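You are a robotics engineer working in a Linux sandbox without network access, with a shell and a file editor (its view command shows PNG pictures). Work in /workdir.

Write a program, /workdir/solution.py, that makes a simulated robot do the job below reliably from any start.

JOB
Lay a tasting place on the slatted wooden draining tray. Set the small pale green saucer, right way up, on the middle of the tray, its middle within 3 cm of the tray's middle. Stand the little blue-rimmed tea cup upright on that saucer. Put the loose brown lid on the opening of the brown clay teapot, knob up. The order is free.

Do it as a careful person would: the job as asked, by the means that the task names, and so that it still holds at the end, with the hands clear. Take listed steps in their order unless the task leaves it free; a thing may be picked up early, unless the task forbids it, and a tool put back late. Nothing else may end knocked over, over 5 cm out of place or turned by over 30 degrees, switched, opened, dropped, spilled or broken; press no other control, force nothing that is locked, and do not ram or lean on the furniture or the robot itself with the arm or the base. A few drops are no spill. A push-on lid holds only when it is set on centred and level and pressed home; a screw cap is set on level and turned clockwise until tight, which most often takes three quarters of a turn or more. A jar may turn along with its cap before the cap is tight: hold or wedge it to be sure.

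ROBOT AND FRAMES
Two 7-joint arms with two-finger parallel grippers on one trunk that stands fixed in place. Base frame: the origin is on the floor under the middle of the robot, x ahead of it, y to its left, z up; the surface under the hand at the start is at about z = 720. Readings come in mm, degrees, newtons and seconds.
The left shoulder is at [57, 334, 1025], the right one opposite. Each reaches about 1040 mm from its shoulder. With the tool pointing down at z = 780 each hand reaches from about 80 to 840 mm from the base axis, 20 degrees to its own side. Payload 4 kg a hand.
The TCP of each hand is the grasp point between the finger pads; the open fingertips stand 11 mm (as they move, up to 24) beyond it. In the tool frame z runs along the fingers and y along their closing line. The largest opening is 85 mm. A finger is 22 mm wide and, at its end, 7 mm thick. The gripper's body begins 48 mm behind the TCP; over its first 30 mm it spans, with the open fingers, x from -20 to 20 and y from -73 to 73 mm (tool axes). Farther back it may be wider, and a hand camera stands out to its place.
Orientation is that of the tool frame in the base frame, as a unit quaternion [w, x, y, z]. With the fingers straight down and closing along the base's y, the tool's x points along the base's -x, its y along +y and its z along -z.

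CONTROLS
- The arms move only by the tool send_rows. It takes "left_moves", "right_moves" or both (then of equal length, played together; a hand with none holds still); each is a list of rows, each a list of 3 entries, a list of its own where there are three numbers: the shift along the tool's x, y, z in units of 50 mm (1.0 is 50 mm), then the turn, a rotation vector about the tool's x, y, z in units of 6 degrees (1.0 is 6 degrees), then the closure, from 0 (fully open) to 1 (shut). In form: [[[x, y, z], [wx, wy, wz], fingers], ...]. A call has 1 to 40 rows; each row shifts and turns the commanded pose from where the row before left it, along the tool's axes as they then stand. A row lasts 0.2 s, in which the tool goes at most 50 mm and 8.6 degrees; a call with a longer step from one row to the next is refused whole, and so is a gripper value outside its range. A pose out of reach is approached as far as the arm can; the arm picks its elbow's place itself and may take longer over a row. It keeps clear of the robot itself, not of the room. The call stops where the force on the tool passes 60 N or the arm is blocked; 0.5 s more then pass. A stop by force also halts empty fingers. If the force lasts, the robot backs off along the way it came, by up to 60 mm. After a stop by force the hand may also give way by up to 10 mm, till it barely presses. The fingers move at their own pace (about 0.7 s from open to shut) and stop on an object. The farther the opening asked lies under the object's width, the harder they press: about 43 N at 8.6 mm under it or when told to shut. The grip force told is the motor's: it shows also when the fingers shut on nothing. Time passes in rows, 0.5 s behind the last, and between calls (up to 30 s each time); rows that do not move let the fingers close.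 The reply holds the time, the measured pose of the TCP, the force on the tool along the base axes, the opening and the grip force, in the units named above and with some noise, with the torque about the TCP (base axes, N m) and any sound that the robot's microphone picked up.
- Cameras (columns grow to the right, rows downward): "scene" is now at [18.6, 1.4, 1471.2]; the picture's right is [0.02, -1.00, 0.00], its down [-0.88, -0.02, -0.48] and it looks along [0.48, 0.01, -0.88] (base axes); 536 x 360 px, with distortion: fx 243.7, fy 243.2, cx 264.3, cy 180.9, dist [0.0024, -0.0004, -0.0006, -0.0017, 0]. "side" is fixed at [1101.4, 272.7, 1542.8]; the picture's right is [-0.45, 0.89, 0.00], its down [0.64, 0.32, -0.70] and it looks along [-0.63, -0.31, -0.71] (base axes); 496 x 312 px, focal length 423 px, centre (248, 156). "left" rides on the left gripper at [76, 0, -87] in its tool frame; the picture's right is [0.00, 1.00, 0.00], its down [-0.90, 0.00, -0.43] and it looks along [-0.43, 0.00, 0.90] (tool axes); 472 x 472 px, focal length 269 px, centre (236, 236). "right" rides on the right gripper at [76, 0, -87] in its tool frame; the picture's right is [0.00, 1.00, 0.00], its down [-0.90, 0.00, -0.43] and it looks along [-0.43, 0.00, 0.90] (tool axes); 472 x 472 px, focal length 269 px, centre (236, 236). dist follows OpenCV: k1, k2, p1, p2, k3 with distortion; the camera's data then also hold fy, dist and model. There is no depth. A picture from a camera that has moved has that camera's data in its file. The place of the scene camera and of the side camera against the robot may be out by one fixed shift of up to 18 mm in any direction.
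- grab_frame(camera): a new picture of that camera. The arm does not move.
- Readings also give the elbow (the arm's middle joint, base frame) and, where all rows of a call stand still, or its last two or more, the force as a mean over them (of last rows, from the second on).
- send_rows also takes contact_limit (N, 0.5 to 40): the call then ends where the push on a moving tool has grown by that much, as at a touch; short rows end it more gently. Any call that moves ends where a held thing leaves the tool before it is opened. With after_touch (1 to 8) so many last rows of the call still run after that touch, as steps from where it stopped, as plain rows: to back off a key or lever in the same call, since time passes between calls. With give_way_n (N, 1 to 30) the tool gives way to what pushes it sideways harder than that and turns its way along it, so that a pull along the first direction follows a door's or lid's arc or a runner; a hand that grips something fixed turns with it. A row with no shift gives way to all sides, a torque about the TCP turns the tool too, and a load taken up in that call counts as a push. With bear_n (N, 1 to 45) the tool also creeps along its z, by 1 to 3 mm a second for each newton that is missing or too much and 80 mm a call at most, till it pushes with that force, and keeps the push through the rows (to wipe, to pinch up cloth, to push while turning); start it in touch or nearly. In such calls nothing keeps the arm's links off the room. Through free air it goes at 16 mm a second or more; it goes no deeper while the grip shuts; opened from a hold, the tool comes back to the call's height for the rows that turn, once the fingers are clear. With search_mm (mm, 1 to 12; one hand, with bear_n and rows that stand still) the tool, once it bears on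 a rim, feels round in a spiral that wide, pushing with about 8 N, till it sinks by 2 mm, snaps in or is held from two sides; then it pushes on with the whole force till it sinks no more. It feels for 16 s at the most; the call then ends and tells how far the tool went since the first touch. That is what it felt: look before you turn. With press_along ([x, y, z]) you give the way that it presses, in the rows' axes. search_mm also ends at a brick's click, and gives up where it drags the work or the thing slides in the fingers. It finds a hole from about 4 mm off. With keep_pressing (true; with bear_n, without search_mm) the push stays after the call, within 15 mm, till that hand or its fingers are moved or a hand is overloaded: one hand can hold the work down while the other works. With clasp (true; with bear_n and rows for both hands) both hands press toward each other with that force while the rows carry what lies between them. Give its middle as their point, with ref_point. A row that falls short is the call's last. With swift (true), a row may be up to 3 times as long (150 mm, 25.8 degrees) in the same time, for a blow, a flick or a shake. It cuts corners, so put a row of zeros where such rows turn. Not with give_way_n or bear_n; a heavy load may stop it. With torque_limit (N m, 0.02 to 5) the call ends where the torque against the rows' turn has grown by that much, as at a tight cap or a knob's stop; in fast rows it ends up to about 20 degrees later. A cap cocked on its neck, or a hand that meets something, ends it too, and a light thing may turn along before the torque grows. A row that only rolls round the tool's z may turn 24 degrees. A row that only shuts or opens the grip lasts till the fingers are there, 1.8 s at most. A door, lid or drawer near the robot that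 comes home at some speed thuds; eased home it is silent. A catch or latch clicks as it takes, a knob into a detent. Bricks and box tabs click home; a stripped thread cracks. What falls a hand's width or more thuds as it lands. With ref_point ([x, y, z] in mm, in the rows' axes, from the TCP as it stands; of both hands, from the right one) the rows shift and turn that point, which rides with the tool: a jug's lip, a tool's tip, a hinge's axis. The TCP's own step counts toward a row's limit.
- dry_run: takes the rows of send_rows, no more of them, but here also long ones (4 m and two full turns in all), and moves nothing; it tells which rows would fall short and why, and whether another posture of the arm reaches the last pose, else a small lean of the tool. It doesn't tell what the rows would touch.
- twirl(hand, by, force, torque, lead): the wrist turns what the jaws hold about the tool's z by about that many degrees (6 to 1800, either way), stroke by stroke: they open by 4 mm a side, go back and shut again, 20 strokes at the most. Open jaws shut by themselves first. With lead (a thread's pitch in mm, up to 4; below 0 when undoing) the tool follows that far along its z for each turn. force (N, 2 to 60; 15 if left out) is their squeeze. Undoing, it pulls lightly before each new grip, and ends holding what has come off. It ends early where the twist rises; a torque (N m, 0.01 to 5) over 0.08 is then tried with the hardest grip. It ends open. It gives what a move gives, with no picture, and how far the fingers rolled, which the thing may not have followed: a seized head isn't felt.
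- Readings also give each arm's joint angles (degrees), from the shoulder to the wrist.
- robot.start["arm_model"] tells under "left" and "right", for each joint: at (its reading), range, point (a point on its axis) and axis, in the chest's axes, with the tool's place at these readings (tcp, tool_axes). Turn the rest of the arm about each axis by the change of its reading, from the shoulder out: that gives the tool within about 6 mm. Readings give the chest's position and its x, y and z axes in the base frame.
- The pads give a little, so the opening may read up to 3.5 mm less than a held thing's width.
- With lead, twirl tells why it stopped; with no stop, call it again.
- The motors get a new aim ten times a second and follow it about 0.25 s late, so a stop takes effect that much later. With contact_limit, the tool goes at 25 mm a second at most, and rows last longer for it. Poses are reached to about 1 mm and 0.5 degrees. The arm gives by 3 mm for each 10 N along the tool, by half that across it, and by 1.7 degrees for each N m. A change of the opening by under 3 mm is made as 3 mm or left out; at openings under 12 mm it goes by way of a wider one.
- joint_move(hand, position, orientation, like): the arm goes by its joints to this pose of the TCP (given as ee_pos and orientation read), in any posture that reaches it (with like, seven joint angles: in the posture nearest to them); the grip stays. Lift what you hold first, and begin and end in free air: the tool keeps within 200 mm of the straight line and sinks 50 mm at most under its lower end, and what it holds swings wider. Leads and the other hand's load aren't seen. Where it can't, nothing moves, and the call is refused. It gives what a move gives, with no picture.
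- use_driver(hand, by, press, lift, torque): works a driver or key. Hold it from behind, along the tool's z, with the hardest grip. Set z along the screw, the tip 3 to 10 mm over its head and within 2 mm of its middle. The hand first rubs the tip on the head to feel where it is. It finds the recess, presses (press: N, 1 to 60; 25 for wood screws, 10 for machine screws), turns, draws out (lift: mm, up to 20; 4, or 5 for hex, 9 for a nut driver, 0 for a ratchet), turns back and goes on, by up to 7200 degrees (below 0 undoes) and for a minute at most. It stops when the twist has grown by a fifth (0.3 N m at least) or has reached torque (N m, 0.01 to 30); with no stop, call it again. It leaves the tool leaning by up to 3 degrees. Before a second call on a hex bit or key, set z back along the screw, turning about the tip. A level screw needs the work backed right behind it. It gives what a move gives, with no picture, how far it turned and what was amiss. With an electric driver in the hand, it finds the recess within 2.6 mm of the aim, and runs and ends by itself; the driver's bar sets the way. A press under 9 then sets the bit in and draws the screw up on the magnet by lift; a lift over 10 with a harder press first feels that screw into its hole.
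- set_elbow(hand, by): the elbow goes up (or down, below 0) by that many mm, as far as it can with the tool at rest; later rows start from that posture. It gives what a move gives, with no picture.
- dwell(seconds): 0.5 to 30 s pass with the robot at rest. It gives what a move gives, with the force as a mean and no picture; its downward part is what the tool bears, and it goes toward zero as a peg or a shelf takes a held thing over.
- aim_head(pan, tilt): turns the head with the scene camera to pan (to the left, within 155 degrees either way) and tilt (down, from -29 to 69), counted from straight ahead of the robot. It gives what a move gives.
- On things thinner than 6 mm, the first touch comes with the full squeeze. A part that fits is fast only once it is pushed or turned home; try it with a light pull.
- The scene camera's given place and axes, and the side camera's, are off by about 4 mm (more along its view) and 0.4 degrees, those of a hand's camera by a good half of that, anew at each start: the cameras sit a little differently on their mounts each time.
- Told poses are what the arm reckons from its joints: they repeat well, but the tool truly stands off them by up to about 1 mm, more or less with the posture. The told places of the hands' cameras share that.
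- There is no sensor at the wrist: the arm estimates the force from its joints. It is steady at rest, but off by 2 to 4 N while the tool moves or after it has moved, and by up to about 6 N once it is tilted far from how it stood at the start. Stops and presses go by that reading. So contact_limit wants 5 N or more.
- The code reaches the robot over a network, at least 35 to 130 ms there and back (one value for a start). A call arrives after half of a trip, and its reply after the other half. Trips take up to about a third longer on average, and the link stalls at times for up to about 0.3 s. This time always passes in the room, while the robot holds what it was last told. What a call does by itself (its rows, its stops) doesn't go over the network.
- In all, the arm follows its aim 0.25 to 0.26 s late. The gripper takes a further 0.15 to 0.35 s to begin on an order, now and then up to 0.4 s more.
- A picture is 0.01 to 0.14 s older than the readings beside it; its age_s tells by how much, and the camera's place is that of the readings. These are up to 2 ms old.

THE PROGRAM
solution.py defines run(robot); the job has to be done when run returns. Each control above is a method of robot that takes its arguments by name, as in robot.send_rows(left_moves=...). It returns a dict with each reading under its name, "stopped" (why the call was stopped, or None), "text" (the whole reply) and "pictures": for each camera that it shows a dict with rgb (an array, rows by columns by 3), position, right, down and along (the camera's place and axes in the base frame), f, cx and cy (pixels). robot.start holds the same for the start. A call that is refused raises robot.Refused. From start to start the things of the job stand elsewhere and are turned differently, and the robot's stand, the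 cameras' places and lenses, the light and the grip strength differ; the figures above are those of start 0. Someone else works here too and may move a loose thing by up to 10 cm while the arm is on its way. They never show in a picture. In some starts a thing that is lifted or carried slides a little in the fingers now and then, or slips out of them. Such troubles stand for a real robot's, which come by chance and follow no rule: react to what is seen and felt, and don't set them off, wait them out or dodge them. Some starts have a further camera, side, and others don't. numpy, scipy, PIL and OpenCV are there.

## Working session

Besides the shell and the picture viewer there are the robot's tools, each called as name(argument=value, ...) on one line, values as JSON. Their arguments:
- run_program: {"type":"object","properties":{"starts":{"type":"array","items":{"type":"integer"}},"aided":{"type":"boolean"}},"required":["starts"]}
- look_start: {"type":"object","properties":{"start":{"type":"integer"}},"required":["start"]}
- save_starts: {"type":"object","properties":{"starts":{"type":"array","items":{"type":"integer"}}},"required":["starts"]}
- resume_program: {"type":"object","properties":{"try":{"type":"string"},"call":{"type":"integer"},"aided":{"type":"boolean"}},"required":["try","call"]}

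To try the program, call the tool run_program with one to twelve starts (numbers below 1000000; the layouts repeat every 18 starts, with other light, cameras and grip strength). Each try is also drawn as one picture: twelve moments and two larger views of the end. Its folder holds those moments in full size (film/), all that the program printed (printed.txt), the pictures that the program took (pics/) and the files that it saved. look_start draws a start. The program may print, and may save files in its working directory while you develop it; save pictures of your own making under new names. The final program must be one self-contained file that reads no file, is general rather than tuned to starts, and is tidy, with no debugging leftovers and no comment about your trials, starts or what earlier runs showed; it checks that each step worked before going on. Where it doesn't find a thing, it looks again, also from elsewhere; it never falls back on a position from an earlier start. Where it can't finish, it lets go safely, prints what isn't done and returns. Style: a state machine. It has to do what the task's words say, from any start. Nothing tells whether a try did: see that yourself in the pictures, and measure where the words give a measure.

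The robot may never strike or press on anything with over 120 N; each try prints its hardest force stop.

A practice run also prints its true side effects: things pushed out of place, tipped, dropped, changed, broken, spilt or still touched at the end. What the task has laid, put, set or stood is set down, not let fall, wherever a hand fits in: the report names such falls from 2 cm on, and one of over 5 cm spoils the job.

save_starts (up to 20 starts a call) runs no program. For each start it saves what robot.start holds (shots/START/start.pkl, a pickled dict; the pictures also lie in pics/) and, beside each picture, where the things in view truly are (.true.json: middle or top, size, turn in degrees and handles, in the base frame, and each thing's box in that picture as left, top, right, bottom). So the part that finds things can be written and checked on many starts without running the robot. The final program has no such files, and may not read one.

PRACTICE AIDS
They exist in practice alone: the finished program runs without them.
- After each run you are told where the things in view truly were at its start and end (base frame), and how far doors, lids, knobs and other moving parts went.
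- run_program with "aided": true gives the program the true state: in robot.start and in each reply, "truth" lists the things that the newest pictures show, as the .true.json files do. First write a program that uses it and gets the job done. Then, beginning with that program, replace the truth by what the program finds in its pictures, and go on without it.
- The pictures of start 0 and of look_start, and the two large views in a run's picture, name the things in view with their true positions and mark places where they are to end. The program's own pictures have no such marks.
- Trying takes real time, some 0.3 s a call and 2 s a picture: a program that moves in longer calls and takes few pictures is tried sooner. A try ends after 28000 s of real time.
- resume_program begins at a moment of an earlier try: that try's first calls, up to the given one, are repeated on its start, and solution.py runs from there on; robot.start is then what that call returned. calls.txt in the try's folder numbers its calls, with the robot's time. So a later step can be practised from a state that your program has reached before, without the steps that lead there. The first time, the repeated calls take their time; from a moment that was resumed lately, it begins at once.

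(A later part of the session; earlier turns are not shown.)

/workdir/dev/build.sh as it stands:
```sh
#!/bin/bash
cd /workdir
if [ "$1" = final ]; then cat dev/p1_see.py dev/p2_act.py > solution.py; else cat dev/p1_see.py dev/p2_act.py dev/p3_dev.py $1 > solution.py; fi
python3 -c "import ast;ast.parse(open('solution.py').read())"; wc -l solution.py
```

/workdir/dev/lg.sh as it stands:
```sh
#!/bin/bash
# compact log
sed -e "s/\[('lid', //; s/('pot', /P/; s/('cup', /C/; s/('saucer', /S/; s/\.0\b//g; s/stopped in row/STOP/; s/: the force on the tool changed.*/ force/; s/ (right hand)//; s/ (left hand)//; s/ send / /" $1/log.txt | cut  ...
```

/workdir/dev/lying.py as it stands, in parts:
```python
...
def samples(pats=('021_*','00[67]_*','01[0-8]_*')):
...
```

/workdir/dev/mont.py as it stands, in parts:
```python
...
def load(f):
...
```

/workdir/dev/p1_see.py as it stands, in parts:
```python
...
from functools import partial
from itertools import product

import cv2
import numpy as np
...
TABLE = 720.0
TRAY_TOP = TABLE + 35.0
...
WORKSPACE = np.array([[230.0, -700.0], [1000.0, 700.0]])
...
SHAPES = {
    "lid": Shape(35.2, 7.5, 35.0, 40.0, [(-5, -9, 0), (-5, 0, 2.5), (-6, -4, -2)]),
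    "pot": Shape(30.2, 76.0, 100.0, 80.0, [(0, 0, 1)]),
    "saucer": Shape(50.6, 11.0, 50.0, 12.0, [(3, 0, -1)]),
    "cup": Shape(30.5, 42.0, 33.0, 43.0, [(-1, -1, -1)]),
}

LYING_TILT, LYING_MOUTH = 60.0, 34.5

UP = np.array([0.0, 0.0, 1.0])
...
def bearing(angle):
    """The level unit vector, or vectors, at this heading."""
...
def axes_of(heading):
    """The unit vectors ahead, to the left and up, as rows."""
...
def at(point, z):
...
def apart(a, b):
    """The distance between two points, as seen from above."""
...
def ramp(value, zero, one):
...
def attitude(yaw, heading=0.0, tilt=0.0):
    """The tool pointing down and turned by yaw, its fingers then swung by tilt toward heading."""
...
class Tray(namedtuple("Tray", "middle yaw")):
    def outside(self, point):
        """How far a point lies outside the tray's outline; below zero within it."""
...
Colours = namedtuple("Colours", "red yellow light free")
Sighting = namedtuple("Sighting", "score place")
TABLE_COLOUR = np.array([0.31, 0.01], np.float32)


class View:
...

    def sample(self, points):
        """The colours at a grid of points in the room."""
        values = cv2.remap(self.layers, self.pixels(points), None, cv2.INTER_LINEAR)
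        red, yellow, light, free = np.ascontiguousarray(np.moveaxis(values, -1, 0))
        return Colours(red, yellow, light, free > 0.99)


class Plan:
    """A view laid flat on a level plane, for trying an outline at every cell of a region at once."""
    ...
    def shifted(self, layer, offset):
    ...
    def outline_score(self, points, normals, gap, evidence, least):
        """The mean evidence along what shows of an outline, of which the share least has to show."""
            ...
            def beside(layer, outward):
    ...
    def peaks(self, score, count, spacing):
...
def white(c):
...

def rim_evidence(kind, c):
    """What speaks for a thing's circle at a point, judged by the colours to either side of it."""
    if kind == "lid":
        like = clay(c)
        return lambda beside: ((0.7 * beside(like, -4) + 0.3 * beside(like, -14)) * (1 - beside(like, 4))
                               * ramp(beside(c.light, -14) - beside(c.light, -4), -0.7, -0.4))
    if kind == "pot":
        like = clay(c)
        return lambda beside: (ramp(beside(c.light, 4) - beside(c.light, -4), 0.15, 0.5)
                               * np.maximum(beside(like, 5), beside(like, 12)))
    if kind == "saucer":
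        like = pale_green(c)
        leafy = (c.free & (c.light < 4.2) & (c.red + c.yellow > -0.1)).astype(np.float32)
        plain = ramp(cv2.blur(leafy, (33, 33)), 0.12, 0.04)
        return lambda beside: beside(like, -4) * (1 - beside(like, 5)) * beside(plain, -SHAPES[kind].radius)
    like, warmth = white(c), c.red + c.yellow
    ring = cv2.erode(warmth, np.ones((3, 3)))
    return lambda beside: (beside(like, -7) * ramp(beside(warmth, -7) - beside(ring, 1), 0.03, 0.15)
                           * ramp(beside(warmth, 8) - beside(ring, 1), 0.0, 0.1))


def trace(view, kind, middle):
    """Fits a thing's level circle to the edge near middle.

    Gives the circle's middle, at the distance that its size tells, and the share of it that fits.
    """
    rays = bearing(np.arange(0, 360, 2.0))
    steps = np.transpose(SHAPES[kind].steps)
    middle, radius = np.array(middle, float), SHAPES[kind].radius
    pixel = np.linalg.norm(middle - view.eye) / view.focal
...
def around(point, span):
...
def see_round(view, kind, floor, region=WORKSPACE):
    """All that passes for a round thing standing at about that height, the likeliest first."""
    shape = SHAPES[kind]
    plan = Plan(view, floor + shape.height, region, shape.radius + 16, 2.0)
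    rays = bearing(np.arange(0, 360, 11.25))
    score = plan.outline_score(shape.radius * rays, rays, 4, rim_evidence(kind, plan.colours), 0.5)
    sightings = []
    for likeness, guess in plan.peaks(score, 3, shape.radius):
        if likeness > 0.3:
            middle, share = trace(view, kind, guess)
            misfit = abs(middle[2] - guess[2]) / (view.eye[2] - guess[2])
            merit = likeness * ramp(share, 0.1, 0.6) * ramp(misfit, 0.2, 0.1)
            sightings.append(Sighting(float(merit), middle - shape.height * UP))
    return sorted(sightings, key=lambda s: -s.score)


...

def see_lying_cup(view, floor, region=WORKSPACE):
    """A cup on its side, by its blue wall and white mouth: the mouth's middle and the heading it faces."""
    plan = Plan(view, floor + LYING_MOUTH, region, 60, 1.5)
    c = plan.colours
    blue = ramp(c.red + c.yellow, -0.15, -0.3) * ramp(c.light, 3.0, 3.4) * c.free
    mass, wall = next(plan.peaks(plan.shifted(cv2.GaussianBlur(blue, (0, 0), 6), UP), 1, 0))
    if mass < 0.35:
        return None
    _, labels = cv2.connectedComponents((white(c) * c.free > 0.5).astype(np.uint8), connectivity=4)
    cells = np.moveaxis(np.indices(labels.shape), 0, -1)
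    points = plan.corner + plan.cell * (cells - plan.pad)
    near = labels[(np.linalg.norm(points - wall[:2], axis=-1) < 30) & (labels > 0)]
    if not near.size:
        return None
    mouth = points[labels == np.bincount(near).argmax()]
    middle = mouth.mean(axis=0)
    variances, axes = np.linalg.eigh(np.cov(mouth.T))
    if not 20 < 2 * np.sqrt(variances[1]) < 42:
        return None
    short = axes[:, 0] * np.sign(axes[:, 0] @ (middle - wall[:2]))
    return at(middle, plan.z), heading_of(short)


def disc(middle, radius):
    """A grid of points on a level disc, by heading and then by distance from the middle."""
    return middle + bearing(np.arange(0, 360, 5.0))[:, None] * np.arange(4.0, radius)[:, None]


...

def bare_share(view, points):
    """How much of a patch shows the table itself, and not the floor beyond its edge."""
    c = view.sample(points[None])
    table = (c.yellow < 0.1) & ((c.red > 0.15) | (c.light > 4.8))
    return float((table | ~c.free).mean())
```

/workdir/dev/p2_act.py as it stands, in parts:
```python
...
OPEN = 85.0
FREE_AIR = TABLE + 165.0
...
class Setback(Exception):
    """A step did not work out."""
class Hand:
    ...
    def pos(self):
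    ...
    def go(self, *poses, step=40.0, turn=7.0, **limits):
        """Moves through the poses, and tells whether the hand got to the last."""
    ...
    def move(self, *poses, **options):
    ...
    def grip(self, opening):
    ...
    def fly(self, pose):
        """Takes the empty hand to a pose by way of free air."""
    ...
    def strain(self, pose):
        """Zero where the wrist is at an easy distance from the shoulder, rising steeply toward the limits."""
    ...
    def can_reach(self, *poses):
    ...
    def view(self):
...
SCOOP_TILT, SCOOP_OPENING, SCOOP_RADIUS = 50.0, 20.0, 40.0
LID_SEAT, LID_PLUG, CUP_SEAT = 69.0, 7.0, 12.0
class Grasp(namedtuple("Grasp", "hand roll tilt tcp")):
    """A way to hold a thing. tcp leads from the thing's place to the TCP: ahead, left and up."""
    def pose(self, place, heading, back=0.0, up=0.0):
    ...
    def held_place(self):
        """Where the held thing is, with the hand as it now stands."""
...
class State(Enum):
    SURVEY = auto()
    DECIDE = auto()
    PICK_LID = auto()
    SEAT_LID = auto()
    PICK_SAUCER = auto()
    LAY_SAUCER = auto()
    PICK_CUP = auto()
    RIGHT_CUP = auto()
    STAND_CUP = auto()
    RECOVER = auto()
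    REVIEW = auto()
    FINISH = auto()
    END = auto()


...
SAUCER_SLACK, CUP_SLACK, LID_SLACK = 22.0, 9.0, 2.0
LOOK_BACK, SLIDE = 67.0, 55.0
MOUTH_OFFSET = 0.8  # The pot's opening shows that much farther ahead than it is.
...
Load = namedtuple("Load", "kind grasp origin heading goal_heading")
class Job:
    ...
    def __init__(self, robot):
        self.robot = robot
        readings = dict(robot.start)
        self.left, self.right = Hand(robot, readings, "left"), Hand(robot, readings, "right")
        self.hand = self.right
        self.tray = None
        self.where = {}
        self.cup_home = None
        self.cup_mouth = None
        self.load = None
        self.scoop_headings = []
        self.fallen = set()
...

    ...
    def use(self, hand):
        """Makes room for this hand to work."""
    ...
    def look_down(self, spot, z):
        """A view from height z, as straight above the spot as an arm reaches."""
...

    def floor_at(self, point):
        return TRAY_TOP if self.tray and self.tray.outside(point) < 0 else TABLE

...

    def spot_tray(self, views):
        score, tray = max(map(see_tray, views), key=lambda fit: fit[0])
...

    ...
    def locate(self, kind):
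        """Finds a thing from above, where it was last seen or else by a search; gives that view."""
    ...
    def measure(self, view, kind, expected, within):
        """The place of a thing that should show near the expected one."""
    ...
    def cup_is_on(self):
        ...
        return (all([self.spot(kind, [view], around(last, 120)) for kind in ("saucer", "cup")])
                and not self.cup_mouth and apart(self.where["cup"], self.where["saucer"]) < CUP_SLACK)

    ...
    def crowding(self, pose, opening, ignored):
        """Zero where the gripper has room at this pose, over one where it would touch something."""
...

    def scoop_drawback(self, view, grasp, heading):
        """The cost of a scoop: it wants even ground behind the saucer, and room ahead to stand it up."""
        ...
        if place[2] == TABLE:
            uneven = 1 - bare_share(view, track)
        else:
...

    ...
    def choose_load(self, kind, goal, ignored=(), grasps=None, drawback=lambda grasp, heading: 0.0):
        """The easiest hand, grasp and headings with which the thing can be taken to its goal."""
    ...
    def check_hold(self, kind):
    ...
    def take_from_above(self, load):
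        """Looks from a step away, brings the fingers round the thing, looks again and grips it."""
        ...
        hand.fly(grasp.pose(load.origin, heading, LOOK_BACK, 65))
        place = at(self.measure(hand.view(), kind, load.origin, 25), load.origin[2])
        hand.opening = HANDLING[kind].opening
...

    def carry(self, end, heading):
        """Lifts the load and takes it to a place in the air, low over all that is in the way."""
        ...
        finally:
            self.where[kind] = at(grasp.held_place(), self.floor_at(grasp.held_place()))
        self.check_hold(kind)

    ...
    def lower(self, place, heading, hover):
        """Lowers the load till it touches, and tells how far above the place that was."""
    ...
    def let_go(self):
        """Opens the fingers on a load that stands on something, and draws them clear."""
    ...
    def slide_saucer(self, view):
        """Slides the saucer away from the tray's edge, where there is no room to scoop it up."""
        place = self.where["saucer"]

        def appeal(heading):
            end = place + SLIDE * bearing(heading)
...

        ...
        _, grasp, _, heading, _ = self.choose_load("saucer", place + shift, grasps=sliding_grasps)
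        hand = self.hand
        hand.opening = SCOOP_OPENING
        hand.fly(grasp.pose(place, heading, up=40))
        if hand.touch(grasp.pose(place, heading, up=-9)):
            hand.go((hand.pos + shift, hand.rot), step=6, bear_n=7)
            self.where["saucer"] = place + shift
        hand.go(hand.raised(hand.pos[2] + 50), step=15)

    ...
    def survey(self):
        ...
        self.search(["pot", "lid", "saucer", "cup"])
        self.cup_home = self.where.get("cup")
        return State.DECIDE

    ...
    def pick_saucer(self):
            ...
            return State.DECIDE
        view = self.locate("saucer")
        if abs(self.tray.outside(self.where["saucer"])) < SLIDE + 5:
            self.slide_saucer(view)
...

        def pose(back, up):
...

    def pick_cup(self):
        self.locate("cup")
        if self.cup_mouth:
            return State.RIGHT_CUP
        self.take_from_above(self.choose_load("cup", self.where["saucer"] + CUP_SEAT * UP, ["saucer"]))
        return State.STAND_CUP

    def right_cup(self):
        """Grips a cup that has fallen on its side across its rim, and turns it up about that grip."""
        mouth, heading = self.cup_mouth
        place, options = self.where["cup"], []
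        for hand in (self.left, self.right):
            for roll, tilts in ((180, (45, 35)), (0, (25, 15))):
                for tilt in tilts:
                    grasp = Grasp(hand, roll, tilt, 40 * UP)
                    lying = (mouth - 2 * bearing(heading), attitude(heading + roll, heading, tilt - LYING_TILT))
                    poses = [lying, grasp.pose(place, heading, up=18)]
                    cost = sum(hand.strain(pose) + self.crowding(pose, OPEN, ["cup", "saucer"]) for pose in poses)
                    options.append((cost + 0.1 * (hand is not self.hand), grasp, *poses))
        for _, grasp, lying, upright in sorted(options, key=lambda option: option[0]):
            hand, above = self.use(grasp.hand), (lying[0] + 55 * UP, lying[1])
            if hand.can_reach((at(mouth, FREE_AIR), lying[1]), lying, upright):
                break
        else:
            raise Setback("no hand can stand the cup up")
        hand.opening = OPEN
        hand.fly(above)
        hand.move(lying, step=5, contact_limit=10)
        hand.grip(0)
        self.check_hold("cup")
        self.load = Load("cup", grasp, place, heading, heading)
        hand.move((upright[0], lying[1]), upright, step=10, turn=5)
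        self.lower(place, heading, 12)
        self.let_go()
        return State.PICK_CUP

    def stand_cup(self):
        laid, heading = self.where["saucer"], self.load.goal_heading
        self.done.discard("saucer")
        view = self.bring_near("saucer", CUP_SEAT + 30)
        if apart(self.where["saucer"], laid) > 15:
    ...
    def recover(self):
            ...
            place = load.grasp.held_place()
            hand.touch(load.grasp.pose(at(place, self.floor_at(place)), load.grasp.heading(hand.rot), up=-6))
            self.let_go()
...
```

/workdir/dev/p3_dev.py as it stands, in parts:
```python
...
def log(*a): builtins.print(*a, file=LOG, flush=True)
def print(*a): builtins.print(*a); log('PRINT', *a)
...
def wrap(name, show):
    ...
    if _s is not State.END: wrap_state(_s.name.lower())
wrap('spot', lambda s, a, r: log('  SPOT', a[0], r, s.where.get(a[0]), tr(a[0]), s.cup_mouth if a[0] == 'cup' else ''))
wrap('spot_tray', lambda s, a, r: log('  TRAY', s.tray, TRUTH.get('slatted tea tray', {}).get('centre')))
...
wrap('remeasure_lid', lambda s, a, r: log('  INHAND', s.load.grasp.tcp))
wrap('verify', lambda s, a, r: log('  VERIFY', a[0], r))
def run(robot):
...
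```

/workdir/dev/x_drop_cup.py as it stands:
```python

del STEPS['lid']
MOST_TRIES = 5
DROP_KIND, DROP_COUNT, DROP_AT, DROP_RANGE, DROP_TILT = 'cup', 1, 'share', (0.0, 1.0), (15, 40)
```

View /tmp/m.png

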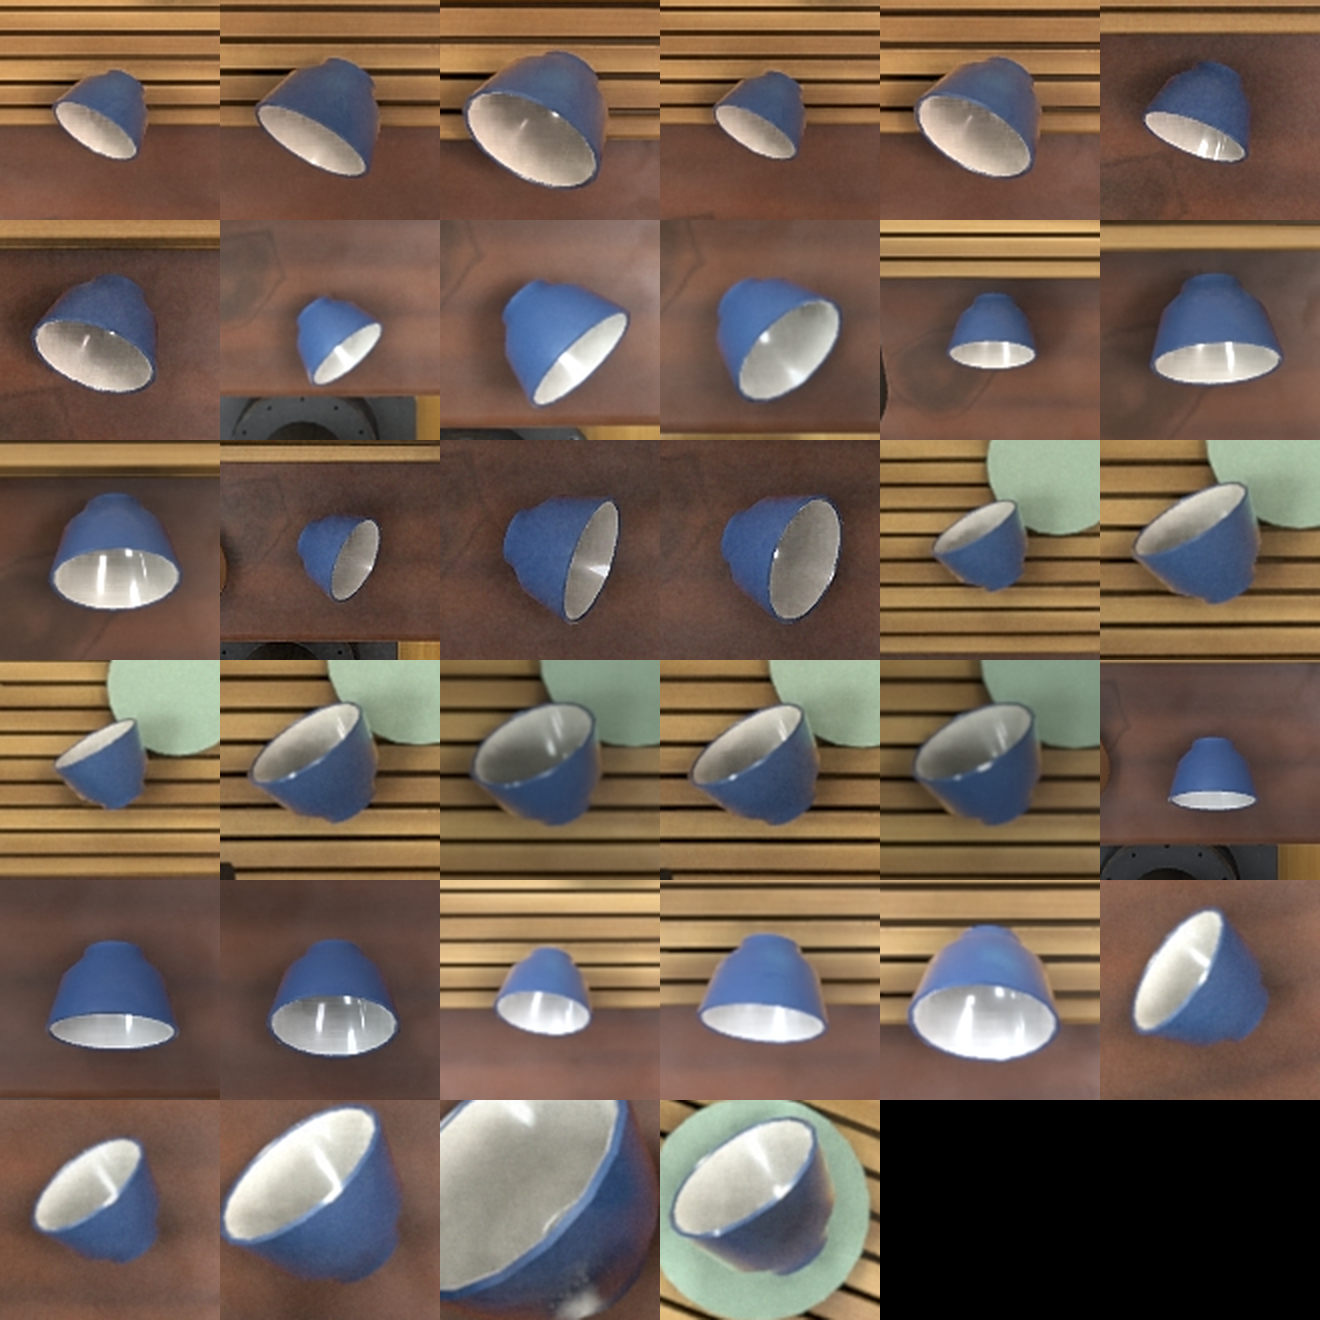

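```bash
cd /workdir && python3 - <<'E'
p='dev/p1_see.py'; s=open(p).read()
old=s[s.index('def see_lying_cup'):s.index('def disc(')]
new='''def see_lying_cup(view, floor, region=WORKSPACE):
    """A cup on its side, by its blue wall and the slanting circle of its white mouth."""
    z, radius = floor + LYING_MOUTH, SHAPES["cup"].radius
    plan = Plan(view, z, region, 20, 3.0)
    c = plan.colours
    blue = ramp(c.red + c.yellow, -0.1, -0.25) * ramp(c.light, 3.0, 3.4) * c.free
    mass, wall = next(plan.peaks(plan.shifted(cv2.GaussianBlur(blue, (0, 0), 3), UP), 1, 0))
    best = Lying(0.0, None, None)
    if mass < 0.3:
        return best
    plan = Plan(view, z, around(wall, 45), 80, 1.0)
    evidence = white_within_blue(plan.colours)
    for heading in range(0, 360, 6):
        near = wall + 25 * bearing(heading)
        rays = bearing(np.arange(0, 360, 15.0)) @ attitude(0, heading, -LYING_TILT).T
        rim, beyond = (view.onto(near + length * rays, z) - near for length in (radius, radius + 1))
        score, mouth = next(plan.peaks(plan.outline_score(rim, beyond - rim, 4, evidence, 0.8), 1, 0))
        if score > best.score and apart(mouth, near) < 20:
            best = Lying(score, mouth, heading)
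    return best


'''
s=s.replace(old,new)
old=s[s.index('    like, warmth = white(c), c.red + c.yellow\n'):s.index('def trace(')]
new='''    within, warmth = white_within_blue(c), c.red + c.yellow
    rim = cv2.erode(warmth, np.ones((3, 3)))
    return lambda beside: within(beside) * ramp(beside(warmth, 8) - beside(rim, 1), 0.0, 0.1)


'''
s=s.replace(old,new)
s=s.replace('''def rim_evidence(kind, c):''','''def white_within_blue(c):
    like, warmth = white(c), c.red + c.yellow
    rim = cv2.erode(warmth, np.ones((3, 3)))
    return lambda beside: beside(like, -7) * ramp(beside(warmth, -7) - beside(rim, 1), 0.03, 0.15)


def rim_evidence(kind, c):''')
s=s.replace('''    def sample(self, points):''','''    def onto(self, points, z):
        """Where the lines of sight through these points meet a level plane."""
        return self.eye + (points - self.eye) * (z - self.eye[2]) / (points[:, 2:] - self.eye[2])

    def sample(self, points):''')
s=s.replace('''Sighting = namedtuple("Sighting", "score place")
''','''Sighting = namedtuple("Sighting", "score place")
Lying = namedtuple("Lying", "score mouth heading")
''')
s=s.replace("LYING_TILT, LYING_MOUTH = 60.0, 34.5","LYING_TILT, LYING_MOUTH = 61.0, 34.5")
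open(p,'w').write(s)
E
cat > dev/ev7.py <<'E'
import sys; sys.path.insert(0,'dev')
from lying import *
for n,x,t in samples():
    v=view(n,x); c=np.array(t['centre'],float); off=np.degrees(np.arctan2(apart(v.eye,c),v.eye[2]-c[2]))
    if off>40: continue
    t0=time.time(); R=[see_lying_cup(v,f) for f in (720,755,767)]; b=max(R,key=lambda r:r.score)
    up=max([s.score for f in (720,755) for s in see_round(v,'cup',f)]+[0])
    e=b.mouth-c-21.5*np.array([*(np.sin(np.radians(61))*bearing(b.heading)[:2]),np.cos(np.radians(61))]) if b.score else None
    print(n[4:],'off %.0f h %.0f'%(off,v.eye[2]-c[2]),'true',c[2]-24,['%.2f'%r.score for r in R],b.heading,e,'up %.2f'%up)
E
python3 dev/ev7.py
```

```text
start230/11_pick_saucer off 6 h 365 true 755.0 ['0.52', '0.51', '0.45'] 150 [  1.3   3.6 -34.9] up 0.00
start230/12_pick_cup off 7 h 276 true 755.0 ['0.53', '0.61', '0.51'] 150 [ 3.3 -1.4  0.1] up 0.00
start230/13_pick_cup off 5 h 241 true 755.0 ['0.64', '0.88', '0.78'] 150 [ 2.3 -0.4  0.1] up 0.01
start230/14_pick_cup off 5 h 370 true 755.0 ['0.51', '0.50', '0.45'] 150 [  0.3   2.6 -34.9] up 0.00
start230/15_pick_cup off 33 h 371 true 755.0 ['0.61', '0.65', '0.61'] 144 [ 1.2 -2.1  0.1] up 0.08
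start230/29_pick_cup off 4 h 275 true 755.0 ['0.61', '0.78', '0.73'] 150 [ 3.3 -0.4  0.1] up 0.00
start230/31_pick_cup off 8 h 316 true 720.0 ['0.59', '0.46', '0.42'] 162 [4.9 3.2 0.1] up 0.00
start230/32_pick_cup off 3 h 276 true 720.0 ['0.83', '0.54', '0.50'] 162 [4.9 3.2 0.1] up 0.12
start231/11_pick_saucer off 15 h 401 true 720.0 ['0.48', '0.42', '0.42'] 222 [ 2.  -0.4  0.1] up 0.00
start231/12_pick_cup off 10 h 275 true 720.0 ['0.59', '0.46', '0.42'] 228 [ 0.6 -0.   0.1] up 0.00
start231/13_pick_cup off 4 h 276 true 720.0 ['0.77', '0.51', '0.48'] 222 [3.  3.6 0.1] up 0.03
start232/16_pick_saucer off 12 h 402 true 720.0 ['0.55', '0.46', '0.46'] 180 [ 3.8 -2.   0.1] up 0.00
start232/17_pick_cup off 8 h 275 true 720.0 ['0.72', '0.50', '0.46'] 180 [ 3.8 -1.   0.1] up 0.00
start232/18_pick_cup off 3 h 277 true 720.0 ['0.76', '0.54', '0.50'] 186 [ 3.7 -1.   0.1] up 0.00
start233/15_pick_saucer off 12 h 400 true 720.0 ['0.59', '0.45', '0.44'] 252 [1.8 0.9 0.1] up 0.00
start233/16_pick_cup off 7 h 276 true 720.0 ['0.73', '0.52', '0.46'] 252 [ 1.8 -1.1  0.1] up 0.00
start233/17_pick_cup off 4 h 276 true 720.0 ['0.86', '0.56', '0.52'] 252 [ 1.8 -1.1  0.1] up 0.14
start234/11_pick_saucer off 11 h 365 true 755.0 ['0.46', '0.42', '0.41'] 30 [  4.7   5.6 -34.9] up 0.00
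start234/12_pick_cup off 8 h 276 true 755.0 ['0.47', '0.49', '0.45'] 30 [-2.3  0.6  0.1] up 0.00
start234/13_pick_cup off 16 h 372 true 755.0 ['0.46', '0.45', '0.47'] 60 [ 9.6 -3.3 12.1] up 0.00
start234/16_pick_cup off 11 h 278 true 755.0 ['0.46', '0.52', '0.49'] 30 [-2.3  0.6  0.1] up 0.00
start234/24_pick_cup off 6 h 274 true 755.0 ['0.48', '0.55', '0.53'] 36 [-2.2 -0.1  0.1] up 0.17
start234/52_pick_cup off 11 h 276 true 755.0 ['0.43', '0.48', '0.44'] 30 [-2.3  0.6  0.1] up 0.00
start234/64_pick_cup off 6 h 275 true 755.0 ['0.47', '0.52', '0.50'] 30 [-3.3  1.6  0.1] up 0.00
start235/11_pick_saucer off 14 h 401 true 720.0 ['0.50', '0.43', '0.43'] 180 [ 0.8 -1.   0.1] up 0.00
start235/12_pick_cup off 9 h 275 true 720.0 ['0.72', '0.49', '0.47'] 180 [ 0.8 -2.   0.1] up 0.00
start235/13_pick_cup off 4 h 276 true 720.0 ['0.85', '0.58', '0.50'] 180 [ 0.8 -1.   0.1] up 0.06
start238/11_pick_saucer off 6 h 365 true 755.0 ['0.46', '0.45', '0.42'] 186 [  4.7  13.  -34.9] up 0.00
start238/12_pick_cup off 9 h 276 true 755.0 ['0.55', '0.56', '0.51'] 174 [4.7 2.  0.1] up 0.00
start238/13_pick_cup off 6 h 241 true 755.0 ['0.63', '0.82', '0.71'] 174 [3.7 1.  0.1] up 0.06
start6/24_cuplost off 6 h 247 true 720.0 ['0.74', '0.48', '0.44'] 42 [-2.  -1.6  0.1] up 0.00
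start6/25_cupfar off 1 h 267 true 720.0 ['0.75', '0.51', '0.46'] 36 [-3.2 -0.1  0.1] up 0.07
start6/26_cupnear off 0 h 187 true 720.0 ['0.87', '0.51', '0.45'] 42 [-1.  -1.6  0.1] up 0.11
start6/27_cuppre off 14 h 127 true 720.0 ['0.99', '0.61', '0.00'] 42 [ 0.  -0.6  0.1] up 0.14
start6/32_cupdone off 3 h 210 true 767.0 ['0.61', '0.72', '0.78'] 54 [-1.1  0.8  0.1] up 0.11
start209/15_pick_cup off 33 h 126 true 722.0 ['0.00', '0.00', '0.00'] None None up 0.07
```

```bash
cd /workdir && dev/lg.sh runs/018_start209 200 | awk '/STATE pick_cup/{f=1} f' | sed 's/PIC \([0-9]*\) \([^ ]*\) .* C(/PIC \2 /' | head -24; grep -n "SPOT cup" runs/0{12,13,18,21}*/log.txt | grep -c .; for d in runs/0{10,11,12,13,18,19,20,21}*; do grep -B6 "PRINT PICK_\(CUP\|LID\): the \(cup\|lid\) is not where\|PRINT PICK_\(CUP\|LID\): stopped" $d/log.txt | grep "send" | tail -1 | cut -c1-130 | sed "s|^|${d#runs/} |"; done
```

```text
STATE pick_cup call 56
  57 left t114 [356.9, 1, 908.1] F [2.7, 2.2, 0.2] w 85.1 n 8 
  PIC 13_pick_cup.pkl [384, 3, 741], 0)), S([694, -22, 761], 0))]
  SPOT cup True [383.1   4.5 720. ] ([384, 3, 741], 0) None
  LOAD cup left roll 180 tilt 25 hd 15 -29
  60 left t117 [319.1, -12.7, 825.1] F [1.4, 2.8, -0.5] w 85.1 n 6 
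  PIC 14_pick_cup.pkl [393, -22, 741], 0)), S([694, -22, 761], 0))]
  MEAS cup [390.5 -16.8 719.5] exp [383.1   4.5 720. ] ([393, -22, 741], 0)
  62 left t118 [389.8, -17.4, 814.7] F [1.3, 2.3, -0.3] w 85.1 n 5 
  63 left t121 [390.7, -16.1, 761.4] F [1.5, 2.1, 0.2] w 85.1 n 11 
  PIC 15_pick_cup.pkl [422, -89, 746], 37)), S([694, -22, 761], 0))]
PRINT PICK_CUP: the cup is not where it was
STATE recover call 64
  65 left t123 [373.9, -21.1, 797.5] F [1.7, 1.7, -1.4] w 85.1 n 5 
STATE decide call 65
STATE pick_cup call 65
  66 left t125 [350.5, 4.5, 909.1] F [1.4, 1.9, 0.2] w 85.1 n 7 
  PIC 16_pick_cup.pkl [432, -102, 741], 0)), S([694, -22, 761], 0))]
  SPOT cup True [430.4 -99.5 720. ] ([432, -102, 741], 0) None
  68 left t126 [399.1, -99.2, 909.3] F [1.1, 1.4, 1.4] w 85.1 n 5 
  PIC 17_pick_cup.pkl [432, -102, 741], 0)), S([694, -22, 761], 0))]
  SPOT cup True [ 430.4 -100.3  720. ] ([432, -102, 741], 0) None
  LOAD cup left roll 180 tilt 25 hd -49 -29
  71 left t130 [386.3, -49.7, 824.9] F [1, 1.6, 0.5] w 85.1 n 11 
230
012_start14   18 send left t38 [476.3, 97.0, 770.8] F [1.0, 0.1, -0.9] w 45.2 n 11 
012_start15   18 send left t38 [407.5, 80.1, 770.1] F [0.7, 0.4, 1.2] w 45.2 n 11 
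012_start17   34 send right t68 [352.2, 99.7, 771.5] F [2.0, 1.9, 0.9] w 45.2 n 12 
012_start6   30 send left t61 [484.0, 273.2, 770.4] F [0.9, -1.5, -0.3] w 45.2 n 12 
013_start10   18 send left t39 [551.0, -97.4, 771.2] F [-0.8, 1.2, 0.6] w 45.2 n 11 
013_start35   18 send left t38 [365.5, -13.4, 770.8] F [-0.4, -0.4, 1.2] w 45.1 n 11 
013_start8   18 send left t40 [512.2, 7.2, 770.3] F [-0.6, -0.5, -0.2] w 45.2 n 12 
018_start201   18 send left t40 [470.9, -74.6, 770.3] F [1.0, 1.2, 1.2] w 45.2 n 11 
018_start206   18 send left t39 [514.5, 5.8, 770.4] F [-1.4, 0.8, 2.0] w 45.3 n 12 
018_start207   20 send left t46 [390.1, 182.1, 770.1] F [0.0, -0.3, 0.4] w 45.1 n 11 
018_start209   63 send left t121 [390.7, -16.1, 761.4] F [1.5, 2.1, 0.2] w 85.1 n 11 
021_start233   47 send left t115 [374.7, -171.9, 760.3] F [1.4, 0.6, 1.5] w 85.3 n 11 
021_start239   43 send right t88 [438.4, -53.2, 824.8] F [-0.5, 0.2, 0.5] w 85.1 n 5 
```

```bash
cd /workdir && python3 - <<'E'
p='dev/p1_see.py'; s=open(p).read()
old=s[s.index('def bare_share'):]
new='''def is_bare(view, points):
    """Which of these points show the table itself, and not a thing on it or the floor beyond its edge."""
    c = view.sample(points[None])
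    return ((c.yellow < 0.1) & ((c.red > 0.15) | (c.light > 4.8)) | ~c.free)[0]
'''
s=s.replace(old,new)
open(p,'w').write(s)

p='dev/p2_act.py'; s=open(p).read()
def rep(a,b,new):
    global s
    i=s.index(a); j=s.index(b,i); s=s[:i]+new+s[j:]
def sub(a,b):
    global s
    assert s.count(a)==1,(a,s.count(a)); s=s.replace(a,b)
rep('    def floor_at(self','    def spot_tray','''    def floor_at(self, point, kind=None):
        """The height of what a thing of that kind would stand on at this point."""
        saucer = self.where.get("saucer")
        if kind == "cup" and saucer is not None and apart(point, saucer) < 45:
            return self.floor_at(saucer) + CUP_SEAT
        return TRAY_TOP if self.tray and self.tray.outside(point) < 12 else TABLE

    def spot(self, kind, views, region=WORKSPACE, ruled_out=()):
        """Notes where a thing stands if one of the views shows it; what is in easy reach comes first."""
        ruled_out = [(other, 40) for other in ruled_out]
        if kind == "lid" and "pot" in self.where:
            ruled_out.append((self.where["pot"], 75))
        floors = {TABLE, TRAY_TOP, self.floor_at(self.where.get("saucer", UP), kind)}
        best = Sighting(0.0, None)
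        for view, floor in product(views, floors):
            for score, place in see_round(view, kind, floor, region):
                if (score > 0.4 and floor == self.floor_at(place, kind)
                        and all(apart(place, other) > radius for other, radius in ruled_out)):
                    best = max(best, Sighting(score * ramp(place[0], 1200, 650), at(place, floor)), key=score_of)
        if kind == "cup":
            self.lying = self.spot_lying_cup(views, floors, region) if best.score < 0.45 else None
            if self.lying:
                best = Sighting(self.lying.score, self.lying.place)
        if best.score:
            self.where[kind] = best.place
        return best.score > 0

    def spot_lying_cup(self, views, floors, region):
        fits = [see_lying_cup(view, floor, region) for view, floor in product(views, floors)]
        fits = [fit for fit in fits if fit.score > 0.4 and fit.place[2] == self.floor_at(fit.place, "cup")]
        return max(fits, key=score_of, default=None)

''')
sub("        self.cup_mouth = None\n","        self.lying = None\n")
sub("and not self.cup_mouth and","and not self.lying and")
sub("uneven = 1 - bare_share(view, track)","uneven = 1 - is_bare(view, track).mean()")
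sub('''    def scoop_drawback(''','''    def clear_spot(self, kind, view, margin):
        """The nearest place on the table or the tray, as it may be, with that much free ground round a thing."""
        place, spread = at(self.where[kind], self.floor_at(self.where[kind])), SHAPES[kind].spread
        rays = bearing(np.arange(0, 360, 15.0))

        def lack(spot):
            room = self.room(spot, place[2], [kind])
            if place[2] == TRAY_TOP:
                return max(0, margin - min(room, -self.tray.outside(spot)))
            ring = spot + (spread + 5) * rays
            cluttered = ~is_bare(view, ring) & (np.linalg.norm(ring - place, axis=1) > spread + 15)
            return max(0, margin - room) + 5 * cluttered.sum()

        spots = [place + distance * ray for distance in range(0, 101, 10) for ray in rays]
        return min(spots, key=lambda spot: lack(spot) + 0.4 * apart(spot, place))

    def scoop_drawback(''')
rep('        place = self.where["saucer"]\n\n        def appeal','        hand = self.hand\n        hand.opening = SCOOP_OPENING\n        hand.fly(grasp.pose(place, heading, up=40))','''        place, end = self.where["saucer"], self.clear_spot("saucer", view, 105)
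        _, grasp, _, heading, _ = self.choose_load("saucer", end, grasps=sliding_grasps)
''')
sub('''            hand.go((hand.pos + shift, hand.rot), step=6, bear_n=7)
            self.where["saucer"] = place + shift
''','''            hand.go((hand.pos + end - place, hand.rot), step=6, bear_n=7)
            self.where["saucer"] = end
''')
sub("< SLIDE + 5:","< 60:")
sub("LOOK_BACK, SLIDE = 67.0, 55.0","LOOK_BACK = 67.0")
sub("self.measure(hand.view(), kind, load.origin, 25)","self.measure(hand.view(), kind, load.origin, 12)")
sub("self.where[kind] = at(grasp.held_place(), self.floor_at(grasp.held_place()))","self.where[kind] = at(grasp.held_place(), self.floor_at(grasp.held_place(), kind))")
sub("at(place, self.floor_at(place)), load.grasp.heading","at(place, self.floor_at(place, load.kind)), load.grasp.heading")
rep('    def pick_cup(self):','    def stand_cup(self):','''    def pick_cup(self):
        self.locate("cup")
        if self.lying:
            return State.RIGHT_CUP
        self.take_from_above(self.choose_load("cup", self.where["saucer"] + CUP_SEAT * UP, ["saucer"]))
        if self.load.origin[2] == TABLE:
            self.cup_home = self.load.origin
        return State.STAND_CUP

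    def clear_cup(self):
        """Takes the cup off the tray again, as the saucer has to be laid anew."""
        self.done.discard("cup")
        self.locate("cup")
        if self.lying:
            return State.RIGHT_CUP
        self.take_from_above(self.choose_load("cup", self.cup_home, ["saucer"]))
        self.carry(self.cup_home + 30 * UP, self.load.goal_heading)
        self.lower(self.cup_home, self.load.goal_heading, 12)
        self.let_go()
        return State.DECIDE

    def right_cup(self):
        """Grips a cup that has fallen on its side across its rim, turns it up about that grip and sets it down."""
        last = self.lying.place
        view = self.look_down(last + 50 * bearing(self.lying.heading), last[2] + 270)
        if not self.spot("cup", [view], around(last, 60)) or not self.lying:
            raise Setback("the cup is not where it was")
        _, place, heading = self.lying
        mouth, end, options = place + LYING_MOUTH @ axes_of(heading), self.clear_spot("cup", view, 45), []
        for hand, (roll, tilt) in product((self.left, self.right), ((180, 45), (180, 35), (0, 25), (0, 15))):
            grasp = Grasp(hand, roll, tilt, 40 * UP)
            poses = [(mouth - 2 * bearing(heading), attitude(heading + roll, heading, tilt - LYING_TILT)),
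                     grasp.pose(at(mouth, place[2]), heading, up=20), grasp.pose(end, heading)]
            cost = sum(hand.strain(pose) + self.crowding(pose, OPEN, ["cup", "saucer"]) for pose in poses)
            options.append((cost + 0.1 * (hand is not self.hand), grasp, poses))
        for _, grasp, (lying, upright, standing) in sorted(options, key=lambda option: option[0]):
            hand = self.use(grasp.hand)
            if hand.can_reach((at(mouth, FREE_AIR), lying[1]), lying, upright, standing):
                break
        else:
            raise Setback("no hand can stand the cup up")
        hand.opening = OPEN
        hand.fly((lying[0] + 55 * UP, lying[1]))
        hand.go(lying, step=5, contact_limit=10)
        if hand.pos[2] > mouth[2] + 15:
            raise Setback("the fingers do not get round the cup")
        hand.grip(0)
        self.check_hold("cup")
        self.load = Load("cup", grasp, end, heading, heading)
        hand.move((upright[0], lying[1]), upright, step=10, turn=5)
        self.lower(end, heading, 15)
        self.let_go()
        return State.DECIDE

''')
sub("    RIGHT_CUP = auto()\n","    CLEAR_CUP = auto()\n    RIGHT_CUP = auto()\n")
sub('''        view = self.locate("saucer")
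        if abs(''','''        if self.cup_home is not None and "cup" in self.where and self.floor_at(self.where["cup"]) == TRAY_TOP:
            return State.CLEAR_CUP
        view = self.locate("saucer")
        if abs(''')
sub('''        self.cup_home = self.where.get("cup")
''','')
open(p,'w').write(s)

p='dev/p1_see.py'; s=open(p).read()
sub('LYING_TILT, LYING_MOUTH = 61.0, 34.5','''# A cup on its side: how far it is tilted, and the way from its place to its mouth: ahead, left and up.
LYING_TILT, LYING_MOUTH = 61.0, np.array([19.0, 0.0, 34.5])''')
sub('Lying = namedtuple("Lying", "score mouth heading")\n','Lying = namedtuple("Lying", "score place heading")\nscore_of = attrgetter("score")\n')
sub('floor + LYING_MOUTH, SHAPES','floor + LYING_MOUTH[2], SHAPES')
sub('best = Lying(score, mouth, heading)','best = Lying(score, at(mouth - LYING_MOUTH @ axes_of(heading), floor), heading)')
sub("from itertools import product\n","from itertools import product\nfrom operator import attrgetter\n")
sub("sorted(sightings, key=lambda s: -s.score)","sorted(sightings, key=score_of, reverse=True)")
open(p,'w').write(s)
p='dev/p3_dev.py'; s=open(p).read()
sub("s.cup_mouth","s.lying")
s=s.replace("wrap('verify'","wrap('clear_spot', lambda s, a, r: log('  CLEAR', a[0], s.where[a[0]], r))\nwrap('verify'")
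open(p,'w').write(s)
E
sed -i "s/'share', (0.0, 1.0), (15, 40)/'share', (0.45, 1.0), (20, 45)/" dev/x_drop_cup.py; dev/build.sh "dev/x_drop.py dev/x_drop_cup.py"
```

```text
1240 solution.py
```

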